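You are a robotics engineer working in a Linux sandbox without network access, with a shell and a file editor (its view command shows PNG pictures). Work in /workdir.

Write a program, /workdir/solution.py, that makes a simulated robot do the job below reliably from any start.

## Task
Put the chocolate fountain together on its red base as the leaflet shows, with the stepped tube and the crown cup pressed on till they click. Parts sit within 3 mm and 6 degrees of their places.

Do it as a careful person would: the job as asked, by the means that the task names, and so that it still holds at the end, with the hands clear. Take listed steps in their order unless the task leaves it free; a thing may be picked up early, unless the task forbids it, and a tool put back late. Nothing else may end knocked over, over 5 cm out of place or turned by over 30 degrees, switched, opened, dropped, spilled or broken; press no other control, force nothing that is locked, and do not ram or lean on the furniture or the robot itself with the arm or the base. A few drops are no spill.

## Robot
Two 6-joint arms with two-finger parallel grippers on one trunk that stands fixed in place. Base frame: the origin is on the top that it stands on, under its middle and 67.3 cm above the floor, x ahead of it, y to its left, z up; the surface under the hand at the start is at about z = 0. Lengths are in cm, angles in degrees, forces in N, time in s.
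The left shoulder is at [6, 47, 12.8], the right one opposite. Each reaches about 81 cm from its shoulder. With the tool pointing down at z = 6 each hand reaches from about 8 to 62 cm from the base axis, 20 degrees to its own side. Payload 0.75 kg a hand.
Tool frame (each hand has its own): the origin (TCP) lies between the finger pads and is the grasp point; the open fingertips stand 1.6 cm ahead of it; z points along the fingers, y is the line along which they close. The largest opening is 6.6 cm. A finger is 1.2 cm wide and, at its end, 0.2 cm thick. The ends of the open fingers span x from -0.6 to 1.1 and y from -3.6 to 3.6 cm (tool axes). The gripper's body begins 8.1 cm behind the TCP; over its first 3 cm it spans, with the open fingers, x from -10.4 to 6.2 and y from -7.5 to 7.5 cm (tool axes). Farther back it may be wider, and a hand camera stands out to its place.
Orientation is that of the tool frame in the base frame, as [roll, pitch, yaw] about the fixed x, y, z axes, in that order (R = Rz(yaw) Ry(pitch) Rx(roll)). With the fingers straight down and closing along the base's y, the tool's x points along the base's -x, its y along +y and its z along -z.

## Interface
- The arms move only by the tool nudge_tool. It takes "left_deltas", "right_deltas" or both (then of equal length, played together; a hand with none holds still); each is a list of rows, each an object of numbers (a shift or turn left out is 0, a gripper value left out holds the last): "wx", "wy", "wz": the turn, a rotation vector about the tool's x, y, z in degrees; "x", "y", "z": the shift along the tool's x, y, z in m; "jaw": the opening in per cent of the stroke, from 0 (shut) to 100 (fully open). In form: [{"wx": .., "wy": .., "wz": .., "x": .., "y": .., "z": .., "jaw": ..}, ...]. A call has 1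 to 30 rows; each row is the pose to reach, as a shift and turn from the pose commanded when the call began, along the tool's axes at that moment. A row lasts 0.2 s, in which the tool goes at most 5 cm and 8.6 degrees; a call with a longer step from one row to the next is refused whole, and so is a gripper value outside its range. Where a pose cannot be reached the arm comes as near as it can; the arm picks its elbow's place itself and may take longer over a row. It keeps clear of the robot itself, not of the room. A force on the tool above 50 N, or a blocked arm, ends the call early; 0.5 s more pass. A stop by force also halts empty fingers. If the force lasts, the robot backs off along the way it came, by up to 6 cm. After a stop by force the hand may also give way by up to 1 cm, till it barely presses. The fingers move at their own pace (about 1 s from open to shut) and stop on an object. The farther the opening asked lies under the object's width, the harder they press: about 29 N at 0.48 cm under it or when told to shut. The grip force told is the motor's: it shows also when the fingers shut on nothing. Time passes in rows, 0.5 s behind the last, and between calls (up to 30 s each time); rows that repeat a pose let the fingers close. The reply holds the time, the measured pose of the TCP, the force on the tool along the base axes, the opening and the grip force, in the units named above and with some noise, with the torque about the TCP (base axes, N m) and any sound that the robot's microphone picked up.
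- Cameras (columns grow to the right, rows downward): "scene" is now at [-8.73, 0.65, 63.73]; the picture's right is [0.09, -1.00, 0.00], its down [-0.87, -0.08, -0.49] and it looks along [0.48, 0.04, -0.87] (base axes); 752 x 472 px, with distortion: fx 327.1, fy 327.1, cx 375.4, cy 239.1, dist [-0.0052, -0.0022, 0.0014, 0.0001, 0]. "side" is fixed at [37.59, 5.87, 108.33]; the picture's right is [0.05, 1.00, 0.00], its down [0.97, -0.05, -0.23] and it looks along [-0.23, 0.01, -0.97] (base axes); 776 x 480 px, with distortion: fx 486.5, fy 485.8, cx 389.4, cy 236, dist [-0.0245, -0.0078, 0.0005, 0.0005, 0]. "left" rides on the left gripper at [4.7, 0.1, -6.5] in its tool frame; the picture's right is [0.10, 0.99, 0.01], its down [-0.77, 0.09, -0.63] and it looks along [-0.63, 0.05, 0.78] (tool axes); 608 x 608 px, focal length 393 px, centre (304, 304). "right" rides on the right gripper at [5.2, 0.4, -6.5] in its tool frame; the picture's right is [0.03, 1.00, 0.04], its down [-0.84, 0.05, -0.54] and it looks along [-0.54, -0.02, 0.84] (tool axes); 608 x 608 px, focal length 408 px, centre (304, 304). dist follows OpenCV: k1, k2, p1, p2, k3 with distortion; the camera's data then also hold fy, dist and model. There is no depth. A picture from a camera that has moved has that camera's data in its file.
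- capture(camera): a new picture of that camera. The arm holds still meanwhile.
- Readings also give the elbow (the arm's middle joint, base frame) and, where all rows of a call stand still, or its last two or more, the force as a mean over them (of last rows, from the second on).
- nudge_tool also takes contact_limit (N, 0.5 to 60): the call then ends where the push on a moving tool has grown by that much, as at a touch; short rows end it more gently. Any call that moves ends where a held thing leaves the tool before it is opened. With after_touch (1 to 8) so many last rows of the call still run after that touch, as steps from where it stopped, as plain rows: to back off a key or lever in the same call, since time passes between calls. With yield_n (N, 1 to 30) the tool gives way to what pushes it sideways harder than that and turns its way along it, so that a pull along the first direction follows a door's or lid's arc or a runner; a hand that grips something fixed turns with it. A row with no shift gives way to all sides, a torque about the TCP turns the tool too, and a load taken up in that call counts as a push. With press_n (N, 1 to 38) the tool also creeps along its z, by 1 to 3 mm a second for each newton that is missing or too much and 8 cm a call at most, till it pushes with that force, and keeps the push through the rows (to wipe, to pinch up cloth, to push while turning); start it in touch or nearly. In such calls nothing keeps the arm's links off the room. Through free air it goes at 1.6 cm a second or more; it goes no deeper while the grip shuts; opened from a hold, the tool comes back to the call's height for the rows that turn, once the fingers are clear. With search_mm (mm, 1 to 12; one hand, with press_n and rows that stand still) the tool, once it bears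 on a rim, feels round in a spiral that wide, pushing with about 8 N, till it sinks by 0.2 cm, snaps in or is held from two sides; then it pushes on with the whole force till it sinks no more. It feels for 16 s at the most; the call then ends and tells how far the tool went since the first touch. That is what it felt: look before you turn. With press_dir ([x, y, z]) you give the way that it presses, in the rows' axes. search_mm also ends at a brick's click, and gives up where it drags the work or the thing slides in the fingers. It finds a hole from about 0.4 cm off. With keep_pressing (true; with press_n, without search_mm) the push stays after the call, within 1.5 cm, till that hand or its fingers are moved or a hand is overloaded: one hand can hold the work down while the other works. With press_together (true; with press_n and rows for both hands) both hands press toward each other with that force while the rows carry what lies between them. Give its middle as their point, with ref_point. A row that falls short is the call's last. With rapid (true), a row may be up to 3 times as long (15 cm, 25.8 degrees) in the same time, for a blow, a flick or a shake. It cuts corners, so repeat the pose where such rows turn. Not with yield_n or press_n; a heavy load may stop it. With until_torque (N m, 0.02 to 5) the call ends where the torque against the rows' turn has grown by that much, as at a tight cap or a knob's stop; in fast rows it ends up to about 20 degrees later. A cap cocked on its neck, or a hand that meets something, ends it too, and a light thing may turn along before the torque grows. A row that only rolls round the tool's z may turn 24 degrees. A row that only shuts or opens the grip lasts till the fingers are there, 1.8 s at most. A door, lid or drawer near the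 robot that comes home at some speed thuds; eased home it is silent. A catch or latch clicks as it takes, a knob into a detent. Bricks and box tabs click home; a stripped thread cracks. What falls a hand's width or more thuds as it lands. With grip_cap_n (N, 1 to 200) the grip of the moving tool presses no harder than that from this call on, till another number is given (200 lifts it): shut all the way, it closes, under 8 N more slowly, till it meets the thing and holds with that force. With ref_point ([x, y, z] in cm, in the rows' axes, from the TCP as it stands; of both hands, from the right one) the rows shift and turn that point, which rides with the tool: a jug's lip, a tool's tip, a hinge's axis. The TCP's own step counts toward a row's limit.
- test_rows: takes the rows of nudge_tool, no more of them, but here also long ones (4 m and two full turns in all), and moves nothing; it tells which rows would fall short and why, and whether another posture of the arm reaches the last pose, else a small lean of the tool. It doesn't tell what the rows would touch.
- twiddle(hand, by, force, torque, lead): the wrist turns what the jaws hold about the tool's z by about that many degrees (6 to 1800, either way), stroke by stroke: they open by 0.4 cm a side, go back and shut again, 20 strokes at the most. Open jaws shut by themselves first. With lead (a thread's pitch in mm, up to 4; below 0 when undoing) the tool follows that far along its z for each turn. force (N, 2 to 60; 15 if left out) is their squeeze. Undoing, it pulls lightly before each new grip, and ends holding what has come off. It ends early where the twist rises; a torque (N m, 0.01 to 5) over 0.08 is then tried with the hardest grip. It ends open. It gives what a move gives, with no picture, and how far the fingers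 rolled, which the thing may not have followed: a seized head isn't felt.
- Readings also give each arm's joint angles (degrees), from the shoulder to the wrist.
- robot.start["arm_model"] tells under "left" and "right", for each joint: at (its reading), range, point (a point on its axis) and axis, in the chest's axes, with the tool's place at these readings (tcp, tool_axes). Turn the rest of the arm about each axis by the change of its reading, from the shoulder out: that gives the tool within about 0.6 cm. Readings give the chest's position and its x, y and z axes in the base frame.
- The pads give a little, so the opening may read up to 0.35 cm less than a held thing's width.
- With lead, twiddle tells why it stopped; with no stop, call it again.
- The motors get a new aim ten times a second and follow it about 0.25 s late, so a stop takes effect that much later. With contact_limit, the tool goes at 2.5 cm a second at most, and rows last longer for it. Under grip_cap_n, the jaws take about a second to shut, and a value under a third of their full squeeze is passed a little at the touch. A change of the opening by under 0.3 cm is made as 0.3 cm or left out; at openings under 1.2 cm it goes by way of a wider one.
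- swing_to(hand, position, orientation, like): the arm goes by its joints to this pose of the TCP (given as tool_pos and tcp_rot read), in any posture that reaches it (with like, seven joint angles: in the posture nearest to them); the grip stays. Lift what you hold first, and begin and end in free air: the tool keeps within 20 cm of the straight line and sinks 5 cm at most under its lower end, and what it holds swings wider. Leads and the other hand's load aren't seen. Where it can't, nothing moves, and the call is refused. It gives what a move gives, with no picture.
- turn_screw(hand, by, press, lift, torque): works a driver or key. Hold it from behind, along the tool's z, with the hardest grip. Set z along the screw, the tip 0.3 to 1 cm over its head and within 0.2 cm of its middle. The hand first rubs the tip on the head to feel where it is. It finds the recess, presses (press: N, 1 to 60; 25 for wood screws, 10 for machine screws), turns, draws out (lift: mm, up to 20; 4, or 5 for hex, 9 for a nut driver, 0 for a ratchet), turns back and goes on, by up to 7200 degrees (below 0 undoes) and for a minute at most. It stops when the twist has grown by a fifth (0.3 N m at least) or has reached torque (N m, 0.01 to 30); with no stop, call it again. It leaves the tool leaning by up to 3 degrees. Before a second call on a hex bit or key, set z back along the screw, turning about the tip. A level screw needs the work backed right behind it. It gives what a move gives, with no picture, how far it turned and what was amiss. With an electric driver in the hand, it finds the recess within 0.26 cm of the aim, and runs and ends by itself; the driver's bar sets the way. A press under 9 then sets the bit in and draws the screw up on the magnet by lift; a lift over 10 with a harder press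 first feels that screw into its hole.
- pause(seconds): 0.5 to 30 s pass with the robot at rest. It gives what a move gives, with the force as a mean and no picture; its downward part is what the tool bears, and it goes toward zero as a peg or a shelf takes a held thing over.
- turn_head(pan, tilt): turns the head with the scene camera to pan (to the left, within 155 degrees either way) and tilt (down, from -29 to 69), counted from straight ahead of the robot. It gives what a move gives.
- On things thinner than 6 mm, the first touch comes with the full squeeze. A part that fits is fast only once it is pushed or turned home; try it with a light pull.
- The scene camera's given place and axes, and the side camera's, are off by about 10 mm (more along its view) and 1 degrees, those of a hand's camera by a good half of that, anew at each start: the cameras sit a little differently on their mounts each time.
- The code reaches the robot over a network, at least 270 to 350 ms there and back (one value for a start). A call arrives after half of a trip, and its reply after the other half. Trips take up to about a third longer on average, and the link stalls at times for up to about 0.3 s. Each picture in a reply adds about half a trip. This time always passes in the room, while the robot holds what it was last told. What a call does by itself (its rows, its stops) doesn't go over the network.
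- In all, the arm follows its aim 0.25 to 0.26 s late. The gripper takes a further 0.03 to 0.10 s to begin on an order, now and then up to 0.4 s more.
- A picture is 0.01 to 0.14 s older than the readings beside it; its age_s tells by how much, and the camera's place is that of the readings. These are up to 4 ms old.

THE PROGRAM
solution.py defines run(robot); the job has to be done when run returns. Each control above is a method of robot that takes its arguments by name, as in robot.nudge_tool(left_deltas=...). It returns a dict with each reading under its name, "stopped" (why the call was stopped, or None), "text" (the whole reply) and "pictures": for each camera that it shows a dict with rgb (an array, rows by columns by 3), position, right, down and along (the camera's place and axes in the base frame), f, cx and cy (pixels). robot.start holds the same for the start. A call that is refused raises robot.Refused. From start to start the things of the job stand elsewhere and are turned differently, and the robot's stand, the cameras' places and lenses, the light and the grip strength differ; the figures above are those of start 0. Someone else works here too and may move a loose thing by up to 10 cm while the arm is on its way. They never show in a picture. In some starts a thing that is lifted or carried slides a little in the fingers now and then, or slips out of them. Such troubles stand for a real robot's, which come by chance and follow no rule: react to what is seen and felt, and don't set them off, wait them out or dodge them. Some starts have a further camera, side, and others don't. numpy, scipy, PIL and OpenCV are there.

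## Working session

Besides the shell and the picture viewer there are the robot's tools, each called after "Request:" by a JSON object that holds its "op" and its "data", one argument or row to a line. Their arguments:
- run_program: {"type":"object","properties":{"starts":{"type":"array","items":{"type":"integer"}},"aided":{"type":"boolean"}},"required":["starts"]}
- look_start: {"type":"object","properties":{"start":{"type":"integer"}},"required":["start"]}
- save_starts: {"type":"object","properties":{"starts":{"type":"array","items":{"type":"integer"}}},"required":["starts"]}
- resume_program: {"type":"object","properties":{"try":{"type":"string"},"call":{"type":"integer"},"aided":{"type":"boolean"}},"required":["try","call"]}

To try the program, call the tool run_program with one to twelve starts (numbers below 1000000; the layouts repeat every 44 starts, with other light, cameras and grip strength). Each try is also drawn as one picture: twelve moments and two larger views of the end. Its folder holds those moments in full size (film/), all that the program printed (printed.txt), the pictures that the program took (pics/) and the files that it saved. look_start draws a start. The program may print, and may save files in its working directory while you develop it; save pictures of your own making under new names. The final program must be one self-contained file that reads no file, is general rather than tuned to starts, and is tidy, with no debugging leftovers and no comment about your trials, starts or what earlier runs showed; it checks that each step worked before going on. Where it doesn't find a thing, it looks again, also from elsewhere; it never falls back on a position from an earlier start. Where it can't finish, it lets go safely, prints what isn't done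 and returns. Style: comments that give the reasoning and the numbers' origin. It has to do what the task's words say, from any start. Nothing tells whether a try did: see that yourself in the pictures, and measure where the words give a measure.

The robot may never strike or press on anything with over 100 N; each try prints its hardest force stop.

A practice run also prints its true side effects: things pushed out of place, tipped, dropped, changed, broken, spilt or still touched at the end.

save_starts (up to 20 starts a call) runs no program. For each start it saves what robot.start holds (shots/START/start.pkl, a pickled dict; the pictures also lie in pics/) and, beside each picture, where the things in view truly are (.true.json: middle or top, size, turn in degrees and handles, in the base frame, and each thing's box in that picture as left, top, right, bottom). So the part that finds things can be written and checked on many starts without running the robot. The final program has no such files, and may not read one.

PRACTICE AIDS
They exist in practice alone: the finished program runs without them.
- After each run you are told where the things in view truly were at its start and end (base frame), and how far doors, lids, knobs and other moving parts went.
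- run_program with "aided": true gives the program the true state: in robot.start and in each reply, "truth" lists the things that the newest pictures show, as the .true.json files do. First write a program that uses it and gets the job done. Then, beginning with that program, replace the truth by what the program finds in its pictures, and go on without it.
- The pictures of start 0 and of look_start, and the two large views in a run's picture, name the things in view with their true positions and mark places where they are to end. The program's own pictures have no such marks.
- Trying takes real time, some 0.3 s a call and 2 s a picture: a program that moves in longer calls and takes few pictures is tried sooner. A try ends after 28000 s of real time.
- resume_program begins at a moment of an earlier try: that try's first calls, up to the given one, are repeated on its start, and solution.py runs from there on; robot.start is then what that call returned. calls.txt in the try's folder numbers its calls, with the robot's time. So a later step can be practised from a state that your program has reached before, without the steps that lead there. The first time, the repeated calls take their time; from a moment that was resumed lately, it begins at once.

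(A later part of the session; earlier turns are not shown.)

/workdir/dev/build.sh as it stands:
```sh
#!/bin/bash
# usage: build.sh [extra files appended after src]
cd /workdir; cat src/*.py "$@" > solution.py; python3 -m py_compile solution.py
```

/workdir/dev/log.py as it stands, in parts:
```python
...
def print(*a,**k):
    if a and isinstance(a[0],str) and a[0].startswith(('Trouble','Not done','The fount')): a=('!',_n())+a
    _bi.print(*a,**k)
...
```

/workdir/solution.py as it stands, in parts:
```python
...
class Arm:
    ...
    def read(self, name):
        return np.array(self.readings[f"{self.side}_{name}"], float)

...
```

View /workdir/v/m.png

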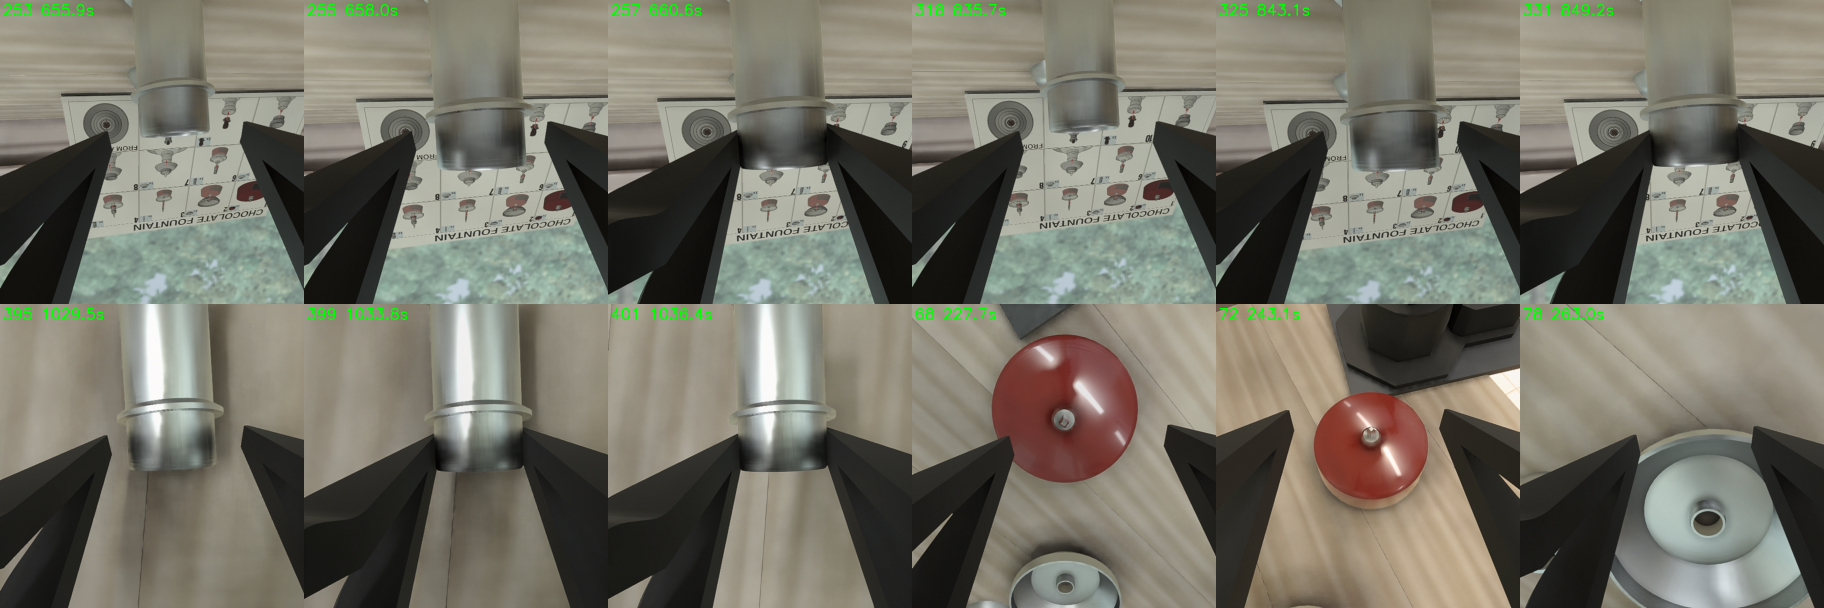

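```bash
cd /workdir; grep -n "opening - 0.1\|lean(offset)" src/k_job.py; dev/build.sh; md5sum solution.py
```

```text
124:        return norm(apply(offset, middle) - middle) < 0.27 and lean(offset) < 6
254:        arm.set_jaws(arm.opening - 0.1)  # neither spreading nor pinching, they come out without pulling at it
31b35572fa715d52f5e5d04c7e7d8dce  solution.py
```

```bash
cd /workdir && md5sum solution.py && wc -l solution.py && awk 'length>120' solution.py | wc -l && python -m pyflakes solution.py 2>&1 | head; python - <<'E'
import ast,re
s=open('solution.py').read()
t=ast.parse(s)
names=[]
for n in ast.walk(t):
    if isinstance(n,(ast.FunctionDef,ast.ClassDef)): names.append(n.name)
for n in t.body:
    if isinstance(n,ast.Assign):
        for x in n.targets:
            for y in ast.walk(x):
                if isinstance(y,ast.Name): names.append(y.id)
for n in sorted(set(names)):
    if len(re.findall(r'\b'+n+r'\b',s))<2: print('unused',n)
E
grep -n -i -E 'open\(|imwrite|pickle|debug|start [0-9]|trial|earlier run|truth' solution.py | head -20
```

```text
31b35572fa715d52f5e5d04c7e7d8dce  solution.py
1890 solution.py
0
python3.13: No module named pyflakes
524:    """The change within `cov` that lays most of an outline on edges, found by narrowing random trials."""
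535:    trials = 1.2 * dice.standard_normal((int(np.clip(300 * reach[0], 500, 5000)), len(reach)))
537:        moved = pixels.astype(np.float32) + (trials.astype(np.float32) @ effect).reshape(len(trials), -1, 2)
538:        score = view.agreement(view.soft_field, moved, normals).mean(1) - 0.006 * (trials ** 2).sum(1)
539:        best = trials[np.argsort(-score)[:20]]
541:        trials = np.vstack([best, np.tile(best, (24, 1)) + scatter])
542:    return modes @ trials[0]
```

```bash
cd /workdir && sed -n 1,420p solution.py
```

```text
"""Puts the chocolate fountain together on its red base.

The parts fit with about half a millimetre of play, while the arms and cameras are read a centimetre and
some degrees wrong. So one Kalman filter holds all that is unknown (the faults of arms and cameras, the size
of the set, the place of each part), and every picture corrects it by matching the parts' outlines to its edges.
Each part is picked up, measured in the fingers, threaded down over the tower and checked where it sits.

Lengths are in cm, joint angles in degrees, small corrections in radians; poses are 4 x 4 matrices.
"""
from collections import namedtuple
from contextlib import contextmanager, suppress
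from copy import copy
from itertools import product

import cv2
import numpy as np
from numpy.linalg import inv, norm
from scipy import ndimage
from scipy.spatial import cKDTree
from scipy.spatial.transform import Rotation

X, Y, Z = 0, 1, 2
UP = np.array([0.0, 0.0, 1.0])


class Trouble(Exception):
    """A step did not work out; the message tells what was seen or felt."""


# ---------------------------------------------------------------------------------------------- geometry

def shift(offset):
    offset = np.asarray(offset, float)
    pose = np.tile(np.eye(4), offset.shape[:-1] + (1, 1))
    pose[..., :3, 3] = offset
    return pose


def lift(height):
    return shift(np.multiply.outer(height, UP))


def turn(axis, degrees):
    angle = np.radians(degrees)
    i, j = (axis + 1) % 3, (axis + 2) % 3
    pose = np.tile(np.eye(4), np.shape(angle) + (1, 1))
    pose[..., i, i] = pose[..., j, j] = np.cos(angle)
    pose[..., j, i] = np.sin(angle)
    pose[..., i, j] = -np.sin(angle)
    return pose


def rigid(six):
    """The pose for a shift (first three numbers) and a rotation vector (last three)."""
    pose = np.eye(4)
    pose[:3, :3] = cv2.Rodrigues(np.array(six[3:], float))[0]
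    pose[:3, 3] = six[:3]
    return pose


def six_of(pose):
    return np.r_[pose[:3, 3], Rotation.from_matrix(pose[:3, :3]).as_rotvec()]


def apply(pose, points):
    """Points (n, 3) or one point, moved by a pose or by a stack of poses."""
    points = np.asarray(points, float)
    moved = np.atleast_2d(points) @ np.swapaxes(pose[..., :3, :3], -1, -2) + pose[..., None, :3, 3]
    return moved if points.ndim > 1 else moved[..., 0, :]


def lean(pose):
    """The angle between a pose's z and the vertical."""
    return np.degrees(np.arccos(np.clip(pose[..., 2, 2], -1, 1)))


def is_lying(pose):
    return 45 < lean(pose) < 135


def bearing(vector):
    return np.degrees(np.arctan2(vector[..., Y], vector[..., X]))


def ring(radius, height, count):
    angle = np.arange(count) * 2 * np.pi / count
    return np.c_[radius * np.cos(angle), radius * np.sin(angle), np.full(count, height)]


# -------------------------------------------------------------------------------------------- kinematics

# From robot.start["arm_model"], with the upper arm upright and the forearm level: the shoulder's place, the
# way to the elbow, and the lengths from elbow to wrist and from wrist to TCP.
SHOULDER = {"left": np.array([6.0, 47.0, 12.8]), "right": np.array([6.0, -47.0, 12.8])}
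UPPER_ARM = np.array([5.955, 0.0, 30.0])
FOREARM, HAND = 30.0, 19.97
JOINT_AXES = (Z, Y, Y, X, Y, X)
JOINT_LOW = np.array([-175.0, -104, -88, -175, 6, -175])
JOINT_HIGH = np.array([175.0, 70, 88, 175, 126, 175])
SWEEP = np.array([1, 1, 0.9, 0.35, 0.5, 0.3])  # about how far the hand goes for a degree of each joint
FLANGE = shift([HAND, 0, 0]) @ turn(Y, 90)
# The robot counts the elbow from 90 degrees, and the left arm's three rolling joints the other way round.
JOINT_ZERO = np.array([0.0, 0, 90, 0, 0, 0])
JOINT_SIGN = {"left": np.array([-1.0, 1, 1, -1, 1, -1]), "right": np.ones(6)}


def links(side, joints):
    """The pose of each link in the one before it."""
    none = np.zeros(3)
    offsets = (SHOULDER[side], none, UPPER_ARM, [FOREARM, 0, 0], none, none)
    return [shift(offset) @ turn(axis, joints[..., i]) for i, (offset, axis) in enumerate(zip(offsets, JOINT_AXES))]


def skeleton(side, joints):
    """The elbow's place and the tool's pose, as the robot would read them."""
    waist, upper, fore, roll, bend, wrist = links(side, joints)
    elbow = waist @ upper @ fore
    return elbow[..., :3, 3], elbow @ roll @ bend @ wrist @ FLANGE


def forward(side, joints):
    return skeleton(side, joints)[1]


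def inverse(side, tool):
    """Joint angles for tool poses; NaN beyond reach. The wrist is always bent to the same side, because the
    robot cannot follow rows through the posture in which it is straight."""
    wrist = tool @ inv(FLANGE)
    span = wrist[..., :3, 3] - SHOULDER[side]
    reach, upper = norm(span, axis=-1), norm(UPPER_ARM)
    crook = np.arctan2(UPPER_ARM[X], UPPER_ARM[Z])
    with np.errstate(invalid="ignore"):
        at_shoulder = np.arccos((upper ** 2 + reach ** 2 - FOREARM ** 2) / (2 * upper * reach))
        at_elbow = np.arccos((upper ** 2 + FOREARM ** 2 - reach ** 2) / (2 * upper * FOREARM))
    waist = bearing(span)
    shoulder = np.degrees(np.arccos(span[..., Z] / reach) - at_shoulder - crook)
    elbow = np.degrees(np.pi / 2 - at_elbow + crook)
    rest = turn(Y, -shoulder - elbow) @ turn(Z, -waist) @ wrist
    roll = np.arctan2(rest[..., 1, 0], -rest[..., 2, 0])
    pitch = np.arccos(np.clip(rest[..., 0, 0], -1, 1))
    twist = np.arctan2(rest[..., 0, 1], rest[..., 0, 2])
    return np.stack([waist, shoulder, elbow, *np.degrees([roll, pitch, twist])], -1)


def leeway(joints):
    """Degrees left to the nearest end stop; negative where the posture is impossible."""
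    return np.nan_to_num(np.minimum(joints - JOINT_LOW, JOINT_HIGH - joints).min(-1), nan=-99)


# ------------------------------------------------------------------------------------------------ shapes

class Lathe:
    """A solid of revolution. The profile runs up the outside and down the inside, in rows of radius, height
    and how plainly that corner shows as an edge, from 0 to 1. `lugs` are further points on which it may rest."""

    def __init__(self, profile, *lugs):
        profile = np.array(profile, float)
        self.start, self.sharp = profile[:, :2], profile[:, 2]
        self.run = np.roll(self.start, -1, 0) - self.start
        self.radius, self.height = self.start.max(0)
        rings = [ring(r, z, int(8 * r) + 3) for start, run in zip(self.start, self.run)
                 for r, z in np.linspace(start, start + run, int(norm(run)) + 1, endpoint=False)]
        self.skin = np.vstack([*rings, *lugs])

    def lines(self, eye, step):
        """Points and tangents, about `step` apart, on the corners and on the outline as seen from `eye`."""
        points, tangents = [], []
        for (r, z), (dr, dz), sharp in zip(self.start, self.run, self.sharp):
            if sharp:
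                circle = ring(r, z, int(sharp * np.clip(2 * np.pi * r / step, 10, 80)))
                points.append(circle)
                tangents.append(circle[:, [Y, X, Z]] * [-1 / r, 1 / r, 0])
            if dz > 0.05:
                # A cone's outline lies where its tangent plane passes through the eye.
                cosine = (r + (eye[Z] - z) * dr / dz) / max(norm(eye[:2]), 1e-6)
                if abs(cosine) < 0.95:
                    length = np.hypot(dr, dz)
                    count = int(np.clip(length / step, 1, 30))
                    for angle in np.arctan2(eye[Y], eye[X]) + np.arccos(cosine) * np.array([1, -1]):
                        out = np.array([np.cos(angle), np.sin(angle), 0])
                        along = dr * out + dz * UP
                        points.append(r * out + z * UP + np.outer((np.arange(count) + 0.5) / count, along))
                        tangents.append(np.tile(along / length, (count, 1)))
        return np.vstack(points), np.vstack(tangents)

    def hides(self, eye, points):
        """Which points have this solid between themselves and the eye."""
        ray = eye - points
        length = norm(ray, axis=1, keepdims=True)
        ray = ray / length
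        (r, z), (dr, dz) = self.start.T, self.run.T
        r = r - 0.004 * np.sign(dz)  # a hair thinner, so that an outline does not hide itself
        dz = np.where(abs(dz) < 1e-4, 1e-4, dz)
        r_here, r_rate = r + dr / dz * (points[:, 2:] - z), dr / dz * ray[:, 2:]
        a = (ray[:, :2] ** 2).sum(1, keepdims=True) - r_rate ** 2
        b = (ray[:, :2] * points[:, :2]).sum(1, keepdims=True) - r_here * r_rate
        c = (points[:, :2] ** 2).sum(1, keepdims=True) - r_here ** 2
        square = b * b - a * c
        hidden = np.zeros(len(points), bool)
        for sign in (1, -1):
            far = (sign * np.sqrt(np.maximum(square, 0)) - b) / (a + 1e-12)
            share = (points[:, 2:] + far * ray[:, 2:] - z) / dz
            hidden |= ((square > 0) & (far > 0.06) & (far < length) & (share >= 0) & (share <= 1)).any(1)
        return hidden


class Screw(Lathe):
    """A lathe with a right-handed flight round it."""

    def __init__(self, profile, radius, foot, pitch, turns, thickness):
        super().__init__(profile)
        self.radius, self.foot, self.pitch, self.turns, self.thickness = radius, foot, pitch, turns, thickness
        self.skin = np.vstack([self.skin, self.flight(8)])

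    def flight(self, per_turn):
        way = np.linspace(0, self.turns, per_turn * self.turns)
        angle = 2 * np.pi * way
        return np.c_[self.radius * np.cos(angle), self.radius * np.sin(angle), self.foot + self.pitch * way]

    def lines(self, eye, step):
        points, tangents = super().lines(eye, step)
        rim = self.flight(int(np.clip(5 / step, 10, 30)))
        along = np.gradient(rim, axis=0)
        # Of the rim's upper and lower corner, the one that stands out against the background is the edge.
        normal = np.cross(along, eye - rim)
        rim[:, Z] += self.thickness / 2 * np.tanh(4 * (normal * rim)[:, :2].sum(1) / (normal[:, Z] + 1e-9))
        return np.vstack([points, rim]), np.vstack([tangents, along / norm(along, axis=1, keepdims=True)])

    def hides(self, eye, points):
        ray = eye - points
        nearest = -(ray * points)[:, :2].sum(1) / (ray * ray)[:, :2].sum(1)
        share = nearest + np.linspace(-1, 1, 11)[:, None] * self.radius / norm(ray[:, :2], axis=1)
        path = points + np.maximum(share, 0.15 / norm(ray, axis=1))[..., None] * ray
        way = (path[..., Z] - self.foot) / self.pitch
        storey = np.floor(way - np.unwrap(bearing(path), period=360, axis=0) / 360)
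        inside = (norm(path[..., :2], axis=-1) < self.radius) & (way > 0) & (way < self.turns)
        return super().hides(eye, points) | ((storey[1:] != storey[:-1]) & inside[1:] & inside[:-1]).any(0)


def tier(radius, height, knee, bore):
    """The three tiers share one make: a two-sloped skirt under a collar 1.28 high and 0.39 thick."""
    return Lathe([(radius, 0, 1), (*knee, 0), (bore + 0.39, height - 1.28, 1), (bore + 0.39, height, 1),
                  (bore, height, 1), (bore, height - 1.54, 1), (knee[0] - 0.2, knee[1] - 0.2, 0), (radius - 0.3, 0, 0)])


BASE, BASIN, AUGER, WIDE, LARGE = "base", "basin", "auger", "wide tube", "large tier"
STEPPED, MIDDLE, SMALL, CROWN, GUIDE = "stepped tube", "middle tier", "small tier", "crown cup", "auger guide"

# The product's proportions, measured in close-up pictures. A set is made to one factor in width and one in
# height, both about 0.93, which the filter finds.
SHAPES = {
    BASE: Lathe([(7.6, 0, 0), (7.6, 0.9, 0), (8.2, 0.9, 1), (7.45, 6.2, 0), (7.37, 6.35, 1), (1.19, 6.77, 1),
                 (1.19, 8.09, 0), (0.95, 8.4, 1), (0.38, 8.4, 0), (0.38, 10.1, 0), (0, 10.1, 0), (0, 0, 0)]),
    BASIN: Lathe([(6.0, 0, 1), (8.6, 2.97, 1), (8.6, 4.6, 1), (8.29, 4.6, 1), (8.29, 3.11, 1), (5.88, 0.28, 1),
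                  (1.61, 0.28, 1), (1.49, 1.54, 1), (1.29, 1.54, 1), (1.29, 0, 1)]),
    AUGER: Screw([(1.05, 0, 1), (1.05, 2.2, 1), (0.39, 2.5, 0), (0.39, 9, 0), (0.39, 15.8, 0), (0.39, 18.45, 0),
                  (0.2, 18.8, 1), (0, 18.8, 0), (0, 0, 0)],
                 radius=1.12, foot=2.425, pitch=1.9, turns=7, thickness=0.14),
    WIDE: Lathe([(2.7, 0, 1), (2.7, 0.5, 1), (1.99, 0.5, 1), (1.99, 6.54, 0.6), (2.38, 6.8, 0.8), (2.38, 7.0, 1),
                 (1.99, 7.0, 0.8), (1.99, 9.1, 0), (1.89, 9.2, 1), (1.74, 9.2, 1), (1.58, 8.0, 0), (1.58, 0.4, 0),
                 (1.8, 0, 1)]),
    LARGE: tier(5.8, 3.8, (4.52, 1.87), 2.04),
    STEPPED: Lathe([(1.49, 0, 1), (1.63, 0.16, 0), (1.63, 1.0, 0.3), (2.02, 1.0, 0.7), (2.02, 3.2, 0.4),
                    (1.83, 3.2, 0.3), (1.83, 6.95, 0.4), (1.64, 6.95, 0.3), (1.64, 10.1, 0), (1.52, 10.2, 1),
                    (1.33, 10.2, 1), (1.35, 0, 1)]),
    MIDDLE: tier(4.7, 3.5, (3.67, 1.62), 1.85),
    SMALL: tier(3.7, 3.2, (3.05, 1.47), 1.66),
    CROWN: Lathe([(2.0, 0, 1), (2.0, 1.0, 0), (2.6, 1.79, 0.3), (2.6, 2.8, 1), (2.29, 2.8, 1), (2.29, 2.0, 0),
                  (1.7, 1.3, 0), (1.37, 1.3, 1), (1.37, 0.97, 0.6), (1.65, 0.97, 0), (1.65, 0, 0)]),
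    GUIDE: Lathe([(0.86, 0, 1), (0.86, 2.57, 0), (1.06, 2.77, 0), (1.06, 4.0, 0), (0.93, 4.2, 1), (0, 4.2, 0),
                  (0, 0, 0)], ring(1.28, 1.1, 12)),
}

# The edges of the finger at +y that its camera sees, in tool axes, with y counted from half the opening: from
# its back to the tip, across the tip, and back along the inner face.
FINGER_EDGE = np.array([[1.612, 1.91, -2.5], [0.791, 0.043, 1.663], [-0.208, 0, 1.57], [-2.158, 0.524, -4.0]])


def box(low, high):
    return np.array([[x, y, z] for x in (low[X], high[X]) for y in (low[Y], high[Y]) for z in (low[Z], high[Z])], float)


def on_both_fingers(points, opening):
    points = np.asarray(points) + [0, opening / 2, 0]
    return [points, points * [1, -1, 1]]


def hand_blocks(opening):
    """Convex pieces that cover a hand, in tool axes: the two fingers' blades and roots, then its body."""
    blade = np.vstack([FINGER_EDGE, [[-0.2, 0.2, 1.6], [-1.7, 1.9, -2.5], [1.7, 0.4, -2.5]]])
    root = np.vstack([box([-1.7, 0.4, -2.5], [1.6, 1.9, -2.5]), box([-2.6, 0.55, -5.5], [2.6, 2.7, -4.2])])
    body = [box([-2.3, -7.5, -9.5], [2.3, 7.5, -5.5]), box([-3, -3.5, -22], [3, 3.5, -9]),
            box([-10.4, -2.4, -13], [-2, 2.4, -8]), box([2, -0.9, -8], [6.2, 0.9, -6])]
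    return on_both_fingers(blade, opening) + on_both_fingers(root, opening), body


# ------------------------------------------------------------------------------------------------ belief

class Belief:
    """Mean and covariance of all unknowns. A pose is described by a chain: a list of fixed matrices and of
    slices of six unknowns, each of which stands for a small shift and turn at that place of the chain."""

    def __init__(self):
        self.mean, self.cov = np.zeros(0), np.zeros((0, 0))
        self.size = self.add([0.06, 0.05])
        self.mean[self.size] = 0.93
        self.table = self.add([0, 0, 0.7, 0, 0, 0])

    def add(self, spread):
        block = slice(len(self.mean), len(self.mean) + len(spread))
        self.mean, self.cov = np.pad(self.mean, (0, len(spread))), np.pad(self.cov, (0, len(spread)))
        self.loosen(block, spread)
        return block

    def drop_from(self, index):
        self.mean, self.cov = self.mean[:index], self.cov[:index, :index]

    def loosen(self, block, spread):
        self.cov[block, block] += np.diag(np.square(spread))

    def renew(self, block, spread, keep=0.0):
        """Forgets a block, all but the share `keep`."""
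        self.mean[block] *= keep
        self.cov[block, :] *= keep
        self.cov[:, block] *= keep
        self.loosen(block, np.multiply(spread, np.sqrt(1 - keep ** 2)))

    def pose(self, chain, mean=None):
        return self.trace(chain, self.mean if mean is None else mean)[0]

    @staticmethod
    def trace(chain, mean):
        """A chain's pose, and its frame at each of its blocks."""
        pose, stops = np.eye(4), []
        for item in chain:
            if isinstance(item, slice):
                pose = pose @ rigid(mean[item])
                stops.append((item, pose))
            else:
                pose = pose @ item
        return pose, stops

    def relative(self, chain, viewer, mean):
        """The pose of `chain` in the frame of `viewer`, and how the unknowns shift it, turn it (both in its own
        axes) and size it: a matrix of eight rows."""
        (pose, stops), (origin, viewer_stops) = self.trace(chain, mean), self.trace(viewer, mean)
        slopes, back = np.zeros((8, len(mean))), inv(pose)
        for sign, group in ((1, stops), (-1, viewer_stops)):
            for block, frame in group:
                local = back @ frame
                axes, (x, y, z) = local[:3, :3], local[:3, 3]
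                slopes[:3, block] += sign * np.hstack([axes, np.array([[0, -z, y], [z, 0, -x], [-y, x, 0]]) @ axes])
                slopes[3:6, block.start + 3:block.stop] += sign * axes
        slopes[6:, self.size] = np.eye(2)
        return inv(origin) @ pose, slopes

    def stretch(self, mean=None):
        width, height = (self.mean if mean is None else mean)[self.size]
        return np.diag([width, width, height, 1.0])

    def corrected(self, slopes, weight, pull):
        """Mean and covariance after a measurement, given as information (weight, pull) on slopes @ change."""
        cross = self.cov @ slopes.T
        gain = cross @ inv(np.eye(len(pull)) + weight @ slopes @ cross)
        cov = self.cov - gain @ weight @ cross.T
        return self.mean + gain @ pull, (cov + cov.T) / 2


class Part:
    """A piece of the fountain: on the table, in a hand or on the tower."""

    def __init__(self, name, belief):
        self.name, self.shape, self.belief = name, SHAPES[name], belief
        # The share of its outline that has to lie on edges. The cream auger and the mirroring tube are faint.
        self.match = 0.3 if name in (AUGER, STEPPED) else 0.42
        self.keyed = name == AUGER  # with its flight and its square socket, it matters how that one is turned
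        self.spins = range(0, 360, 60) if self.keyed else [0]
        self.lean = 90 if name == STEPPED else 0  # how it most likely rests
        self.block = belief.add(np.zeros(6))
        self.support = self.anchor = self.tail = None

    def put(self, support, anchor, spread, tail=np.eye(4)):
        """Takes the part to be at anchor @ tail on its support (a part, an arm, or None for the table), give or
        take `spread` in the anchor's axes."""
        self.support, self.anchor, self.tail = support, anchor, tail
        self.belief.renew(self.block, spread)

    def forget(self):
        self.support = self.anchor = None

    @property
    def known(self):
        return self.anchor is not None

    def chain(self):
        return (self.support.chain() if self.support else [self.belief.table]) + [self.anchor, self.block, self.tail]

    @property
    def pose(self):
        return self.belief.pose(self.chain())

    @property
    def skin(self):
        return apply(self.pose @ self.belief.stretch(), self.shape.skin)

    @property
    def radius(self):
        return self.shape.radius * self.belief.stretch()[X, X]

    @property
    def height(self):
        return self.shape.height * self.belief.stretch()[Z, Z]


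# ------------------------------------------------------------------------------------------------ vision

EDGE_NOISE = 0.7  # pixels by which one edge point strays
OUTLINE_NOISE = 0.4  # pixels by which light and shade shift a whole outline
EDGE_COUNT = 30  # the points of one outline share their errors, so they count as this many at most
```

```bash
cd /workdir && sed -n 1280,1600p solution.py
```

```text
            for filling, pose in sorted(rated, key=lambda entry: -entry[0]):
                ends = apply(pose, [0 * UP, part.height * UP])
                if filling > 0.1 and len(chosen) < 7 and all(abs(ends - other).max() > 3.5 for other in chosen):
                    chosen.append(ends)
                    yield filling, pose

    def find(self, part, match, hints):
        """Finds a part if it matches that well somewhere; gives the likeliest places for it."""
        guesses = [guess for filling, pose in self.candidates(part)
                   for guess in guesses_at(part, pose, 0.6, filling / 2 + 0.12 * (abs(lean(pose) - part.lean) < 20))]
        places = []
        for place in self.cell.choose(part, guesses + hints, self.views, match):
            if all(norm(place - other) > 8 for other in places):
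                places.append(place)
        if part.known:
            self.align(self.views, [part])
        return places


# ---------------------------------------------------------------------------------------------- planning

# The leaflet's order. For each part: what it sits on, and how high its foot then is over that one's foot.
SEATS = {BASIN: (BASE, 6.77), AUGER: (BASE, 8.4), WIDE: (BASIN, 0.28), LARGE: (WIDE, 4.75), STEPPED: (WIDE, 8.2),
         MIDDLE: (STEPPED, 1.25), SMALL: (STEPPED, 5.35), CROWN: (STEPPED, 9.2), GUIDE: (CROWN, 0.47)}
# For each part: radius and height of the plain stretch by which it is taken, the best slope of the fingers (0 is
# level with the camera below, 90 straight down, more has the camera on top), and the other slopes that will do.
GRIPS = {BASIN: (1.55, 1.1, 105, (72, 80, 90, 98, 112, 118, 123)),
         AUGER: (0.39, 17.2, 45, (5, 15, 25, 35, 55, 65)),
         WIDE: (1.99, 8.25, 25, (0, 10, 18, 32)),
         LARGE: (2.43, 3.2, 32, (26, 29, 35)),
         STEPPED: (1.82, 4.8, 25, (5, 12, 18, 32)),
         MIDDLE: (2.24, 2.9, 36, (28, 32, 42)),
         SMALL: (2.05, 2.6, 40, (30, 34, 48, 56)),
         CROWN: (2.6, 2.3, 60, (31, 35, 42, 50, 70, 80, 90)),
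         GUIDE: (1.06, 3.4, 50, (26, 32, 40, 60, 70, 80, 90))}
# Further stretches on the long parts, by which they are fetched if they have come to lie far out or against something.
SPARE_GRIPS = {AUGER: [(1.05, 1.2)], WIDE: [(1.99, 2.4), (1.99, 5.2)], STEPPED: [(2.02, 2.1), (1.63, 8.6)]}
PINCH = np.array([0.3, 0, 1.0])  # the fingers meet at their tips, so things are taken there and not at the TCP
SPINS = np.arange(0.0, 360, 10)
RISE = 5.0  # a part is lifted this far before it is carried: over the flat parts, yet no long fall
HOVER = 6.0  # from this far back the camera has a part well in sight, and the fingers are still clear of it

Move = namedtuple("Move", "ease arm grip spin hover spot")  # it ends at the spot or, without one, on the seat


class Grip:
    """A way to hold a part. The part is round, so the hand may come from any side: that is the spin."""

    def __init__(self, part, slope, radius, height):
        width, _, tall, _ = np.diag(part.belief.stretch())
        self.part, self.slope, self.height, self.width = part, slope, height * tall, 2 * radius * width
        self.opening = min(self.width + 2.2, STROKE)
        self.liking = 1 / (1 + min(abs(slope - GRIPS[part.name][2]), 45) / 100)
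        self.in_hand = shift(PINCH) @ turn(Y, -90 - slope)

    def fits(self):
        """Whether the part's wider stretches stay clear of the fingers, which broaden and part towards their roots,
        and of the rest of the hand."""
        skin = apply(self.in_hand @ lift(-self.height) @ self.part.belief.stretch(), self.part.shape.skin)
        x, y, z = skin.T
        upper, lower = FINGER_EDGE[:2], FINGER_EDGE[:1:-1]
        between = (z < upper[1, Z]) & (x < np.interp(z, upper[:, Z], upper[:, X]))
        between &= x > np.interp(z, lower[:, Z], lower[:, X])
        touching = between & (abs(y) > self.width / 2 + 0.05 + np.interp(z, lower[:, Z], lower[:, Y]))
        return not touching.any() and gap(np.pad(skin, ((0, 0), (0, 1))), HAND_BALLS) > 0

    def tool(self, pose, spin):
        return pose @ turn(Z, spin) @ lift(self.height) @ inv(self.in_hand)

    def access(self, room, pose, rise):
        """The ways to have the part in this grip at a pose, and their spins."""
        spins = SPINS
        if is_lying(pose):  # a lying part is taken from above
            spins = bearing(-pose[Z, :3]) + np.array([-20, -10, 0, 10, 20])
        ways = approaches(room, self.tool(pose, spins), self.opening, rise)
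        return ways, spins[ways.index]


def approaches(room, tools, opening, rise):
    """Rates poses of the tool on a part, each with the fingers drawn back, on the part, and raised with it by
    half of `rise` and by all of it. The fingers should close level, and their tips stay off the table."""
    ways = np.stack([tools @ lift(-HOVER), tools, lift(rise / 2) @ tools, lift(rise) @ tools], 1)
    tips = apply(tools, np.vstack(on_both_fingers(FINGER_EDGE, opening)))[..., Z].min(-1) - room.table
    return room.rate(ways, opening, (1 - abs(tools[:, Z, Y])) * np.clip(0.5 + 3 * tips, 0, 1))


def nearness(postures, others):
    """Near 1 for postures that are alike; between such, the way is short and the hand stays level."""
    return 1 / (1 + abs(postures - others).sum(-1) / 600)


class Planner:
    """Chooses the arm and the grip for a part."""

    def __init__(self, cell, part, failures=()):
        self.cell, self.part, self.failures = cell, part, failures
        self.rooms = {arm: cell.room(arm, part, other_at=PARKED) for arm in cell.arms.values()}
        *stretch, best, slopes = GRIPS[part.name]
        self.grips = [Grip(part, slope, *stretch) for slope in (best, *slopes)]
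        # Away from the tower, the fingers may slope in any way in which the part itself leaves room for them.
        stretches = [stretch] + (SPARE_GRIPS.get(part.name, []) if is_lying(part.pose) else [])
        others = (Grip(part, slope, *stretch) for stretch in stretches for slope in range(-45, 226, 15))
        self.all_grips = self.grips + [grip for grip in others if grip.fits()]

    def access(self, grips, pose, rise):
        return {(arm, grip): grip.access(room, pose, rise) for arm, room in self.rooms.items() for grip in grips}

    def link(self, origin, goal, spot=None):
        """The easiest move in one grip between two poses, given the access to each."""
        best = Move(0, *[None] * 5)
        for (arm, grip), (end, end_spins) in goal.items():
            start, spins = origin[arm, grip]
            ease = np.minimum.outer(start.ease, end.ease) * nearness(start.postures[:, None, -1], end.postures[:, -1])
            if grip.part.keyed and spot is None:
                ease *= np.subtract.outer(spins, end_spins).round(-1) % 90 == 0
            for failure in self.failures:  # after a failure, another way is worth trying
                ease *= np.clip(abs(start.postures[:, :1] - failure.hover).sum(-1) / 200, 0.1, 1)
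            if ease.max(initial=0) * grip.liking > best.ease:
                way = ease.max(1).argmax()
                best = Move(ease.max() * grip.liking, arm, grip, spins[way], start.postures[way, 0], spot)
        return best

    def spots(self):
        """Poses on free stretches of the table between the arms."""
        part = self.part
        places = shift(np.mgrid[16:53:3, -33:34:3, :1].reshape(3, -1).T + self.cell.table * UP)
        things = np.vstack([self.cell.clutter, PLATES] + [other.skin for other in self.cell.known(part)])
        things, spots = cKDTree(things[:, :2]), []
        poses = [np.eye(4)] if part.name != AUGER else []  # it would hardly stay standing
        if part.height > 2 * part.radius:
            poses += [pose for group in rests(part) for pose in group[::3] if 80 < lean(pose) < 100]
        for pose in poses:
            balls = moved_balls(places @ pose, part_balls(part))
            free = (things.query(balls[..., :2])[0] - balls[..., 3]).min(1)
            for _ in range(4 if is_lying(pose) else 10):
                if free.max() > 2:
                    spots.append(places[free.argmax()] @ pose)
                    free[norm(places - places[free.argmax()], axis=(1, 2)) < 8] = 0
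        return spots

    def next_move(self, seat, headroom):
        """The move to the seat. If that is awkward or impossible, a move to a spot from which it is easy."""
        goal = self.access(self.grips, seat, headroom)
        best = self.link(self.access(self.grips, self.part.pose, RISE), goal)
        if best.ease < 0.25 and not self.part.support:
            origin = self.access(self.all_grips, self.part.pose, RISE)
            for spot in self.spots():
                between = self.access(self.all_grips, spot, RISE)
                first = self.link(origin, between, spot)
                ease = (0.35 if is_lying(spot) else 0.5) * min(first.ease, self.link(between, goal).ease)  # it may roll
                if ease > best.ease:
                    best = first._replace(ease=ease)
        if not best.ease:
            raise Trouble(f"neither arm gets at the {self.part.name}")
        return best


# ---------------------------------------------------------------------------------------------- scouting

# Postures from which a hand's camera looks down from about 50 cm: far out, then drawn in.
LOOKOUTS = {side: np.array([[inward * waist, 8, -30, 0, 72, 165] for waist in (0, 32, 65)]
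                           + [[inward * waist, -22, -15, 0, 72, 165] for waist in (95, 60, 25, -10)], float)
            for side, inward in (("left", -1), ("right", 1))}
SEARCH_ORDER = (BASE, BASIN, LARGE, MIDDLE, SMALL, WIDE, CROWN, STEPPED, AUGER, GUIDE)  # the plainest first
SURE = 0.45  # a part that matches less well than this from afar gets a closer look


def pin_match(view, base, headings):
    """How well the base's square pin matches a view from above at each heading. Its top and the hub under it are
    bright, while the chamfer between them mirrors the red base, which is dark in green and blue."""
    solids = inv(base.belief.pose(view.chain)) @ base.pose @ base.belief.stretch() @ turn(Z, headings)
    brightness, match = np.log(view.rgb[..., 1:].sum(2) + 30), 0
    nudges = np.mgrid[-3:3.1:0.25, -3:3.1:0.25].reshape(2, -1).T[:, None, None]
    for half, height, weight in ((0.16, 10.1, 1), (0.26, 10.0, -2), (0.38, 9.85, 1)):
        side = np.linspace([half, -0.85 * half, height], [half, 0.85 * half, height], 8)
        pixels = view.pixels(apply(solids, np.vstack(apply(turn(Z, [0, 90, 180, 270]), side)))) + nudges
        match = match + weight * ndimage.map_coordinates(brightness, pixels.T[::-1], order=1).mean(0)
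    return match.max(1)


class Scout(Cell):
    """Finds out how things stand."""

    def wake(self):
        """Lifts both hands out of the still unknown room, and finds how their cameras sit."""
        for arm in self.arms.values():
            arm.sweep([np.where([1, 0, 0, 1, 0, 1], arm.joints, PARKED)], pace=3.5)
        for arm in self.arms.values():
            self.park(arm)
        for arm in self.arms.values():
            for posture in LOOKOUTS[arm.side]:
                mount, match = true_mount(self.look(arm.side), arm.mount, arm.opening)
                if match > 0.75:  # a dark background behind a finger lowers it from 0.8
                    arm.mount = mount
                    break
                self.travel(arm, posture)
            else:
                raise Trouble(f"the {arm.side} camera does not make out its fingers")
            self.park(arm)

    def close_looks(self, target, distance, slope):
        """Views of a point from the hands that get there, with the camera kept above all that may stand about."""
        for arm in sorted(self.arms.values(), key=lambda arm: norm(SHOULDER[arm.side] - target)):
            if self.aim_camera(arm, self.room(arm), target, distance, slope, lambda places: places[:, Z] > 23):
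                view = self.look(arm.side)
                self.measure(view, *self.known())
                self.park(arm)
                yield view

    def track_tower(self, view):
        """Measures the tower, which someone may have moved; True if some of it was seen."""
        tower = sorted(self.tower(), key=lambda part: -part.radius * self.sight(view, part))
        place, moved = self.parts[BASE].block, [4, 4, 0, 0, 0, 0]
        for part in tower[:2]:
            if self.measure(view, part) or part.radius > 4 and self.track(view, part, place, moved, gain=0.25):
                self.measure(view, *[other for other in tower if other is not part])
                return True
        return bool(self.measure(view, *tower[2:]))

    def survey(self, hints):
        """Looks the table over and finds all loose parts anew. `hints` gives further guesses for a part."""
        from_hands, from_head = [], []
        for arm in self.arms.values():
            self.park(arm)
        for arm in self.arms.values():
            arm.set_jaws(STROKE)
            for posture in LOOKOUTS[arm.side]:
                self.travel(arm, posture)
                from_hands.append(self.look(arm.side))
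            self.park(arm)
        for pan in (0, -30, 30):
            self.robot.turn_head(pan=pan, tilt=58)
            from_head.append(self.look("scene"))
        for part in self.known(*self.tower()):
            part.forget()
        if self.tower():
            self.track_tower(from_head[0])
        survey, unknowns = Survey(self), len(self.belief.mean)
        try:
            # The head's pictures agree among themselves at once; those of the hands are tied in by base and basin.
            for views, names in ((from_head, SEARCH_ORDER[:2]), (from_hands, SEARCH_ORDER)):
                survey.add(*views)
                missing = [self.parts[name] for name in names if not self.parts[name].known]
                places = {part: survey.find(part, SURE, hints(part)) for part in missing}
            for part in missing:
                if part.known and lean(part.pose) > 135:  # from afar, a slim part looks much the same either way up
                    part.forget()
                for place in places[part][:3]:
                    if not part.known:
                        self.clutter = survey.clutter()
                        survey.add(*self.close_looks(place, 27, 45 if place[Z] > 6 else 70))
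                        survey.find(part, part.match, hints(part))
            self.clutter = survey.clutter()
        finally:
            self.belief.drop_from(unknowns)

    def find_pin(self):
        """Turns the base's frame so that its axes run along the sides of the pin."""
        base, headings = self.parts[BASE], np.arange(0.0, 90, 3)
        looks = self.close_looks(apply(base.pose, base.height * UP), 16, 80)
        matches = [pin_match(view, base, headings) for view in looks if self.track_tower(view)]
        if not matches:
            raise Trouble("neither camera gets the base's pin in sight")
        base.tail = base.tail @ turn(Z, np.degrees(np.angle(sum(matches) @ np.exp(4j * np.radians(headings)))) / 4)
# ---------------------------------------------------------------------------------------------- lowering

# Heights of a part's foot over its seat at which it has to find its way over or into something.
GATES = {BASIN: (1.65,), AUGER: (1.7,), WIDE: (17.2, 1.35), LARGE: (2.3,), STEPPED: (9.0, 1.05),
         MIDDLE: (7.0, 3.8), SMALL: (3.3,), CROWN: (1.05,), GUIDE: (2.3,)}
SLIDE = [0.4, 0.08, 0.4, 0.04, 0.15, 0.05]  # how far a part may slide and swing between the fingertips


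class Descent:
    """Lowers the part in a hand straight down to a place, which is given as a chain."""

    def __init__(self, cell, arm, place):
        self.cell, self.arm, self.part, self.place = cell, arm, arm.held, place
        self.twist = 0.0

    @property
    def offset(self):
        return (self.part.pose - self.cell.belief.pose(self.place))[:3, 3]

    @property
    def height(self):
        return self.offset[Z]

    def tool(self, height):
        return lift(height) @ self.cell.belief.pose(self.place) @ turn(Z, self.twist) @ inv(self.arm.in_hand)

    def observe(self):
        """Measures part and tower with both hands' cameras: the holding hand's tells if the part has slid, the
        other one's where the holding hand truly is."""
        cell, part, seen = self.cell, self.part, False
        for arm in (self.arm, cell.other(self.arm)):
            view = cell.look(arm.side)
            cell.measure(view, *cell.tower())
            seen |= cell.track(view, part, *((self.arm.slop, np.multiply(SLOP, 6)) if seen else (part.block, SLIDE)))
        return seen

    def centre(self, height, within):
        for _ in range(3):
            self.arm.settle(self.tool(height), within, self.arm.in_hand[:3, 3])
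            if self.observe() and norm(self.offset[:2]) < 1.3 * within:
                break

    def rise(self, goal):
        for height in np.arange(goal, self.height, -1.5)[::-1]:
            self.arm.glide(self.tool(height), 0.5)

    def sink(self, goal, step, patience):
        """Goes down by steps until the part is at a height or stays held up. The arm pushes with about 10 N for
        each cm that it lags, so when held up it presses on only a little, and rubs round in a widening spiral."""
        mark, stalls = self.height, 0
        while self.height > goal and stalls < patience:
            rub = shift(apply(turn(Z, 135 * stalls), [0.035 * stalls, 0, 0]))
            self.arm.glide(rub @ self.tool(max(self.height - (0.06 if stalls else step), goal - 0.2)), 0.6 * step)
            mark, stalls = (self.height, 0) if self.height < mark - 0.15 else (mark, stalls + 1)

    def lower(self, goal, step):
        """Sinks to a height. If the part is held up, the tower's place is doubted, and the part is lifted and
```

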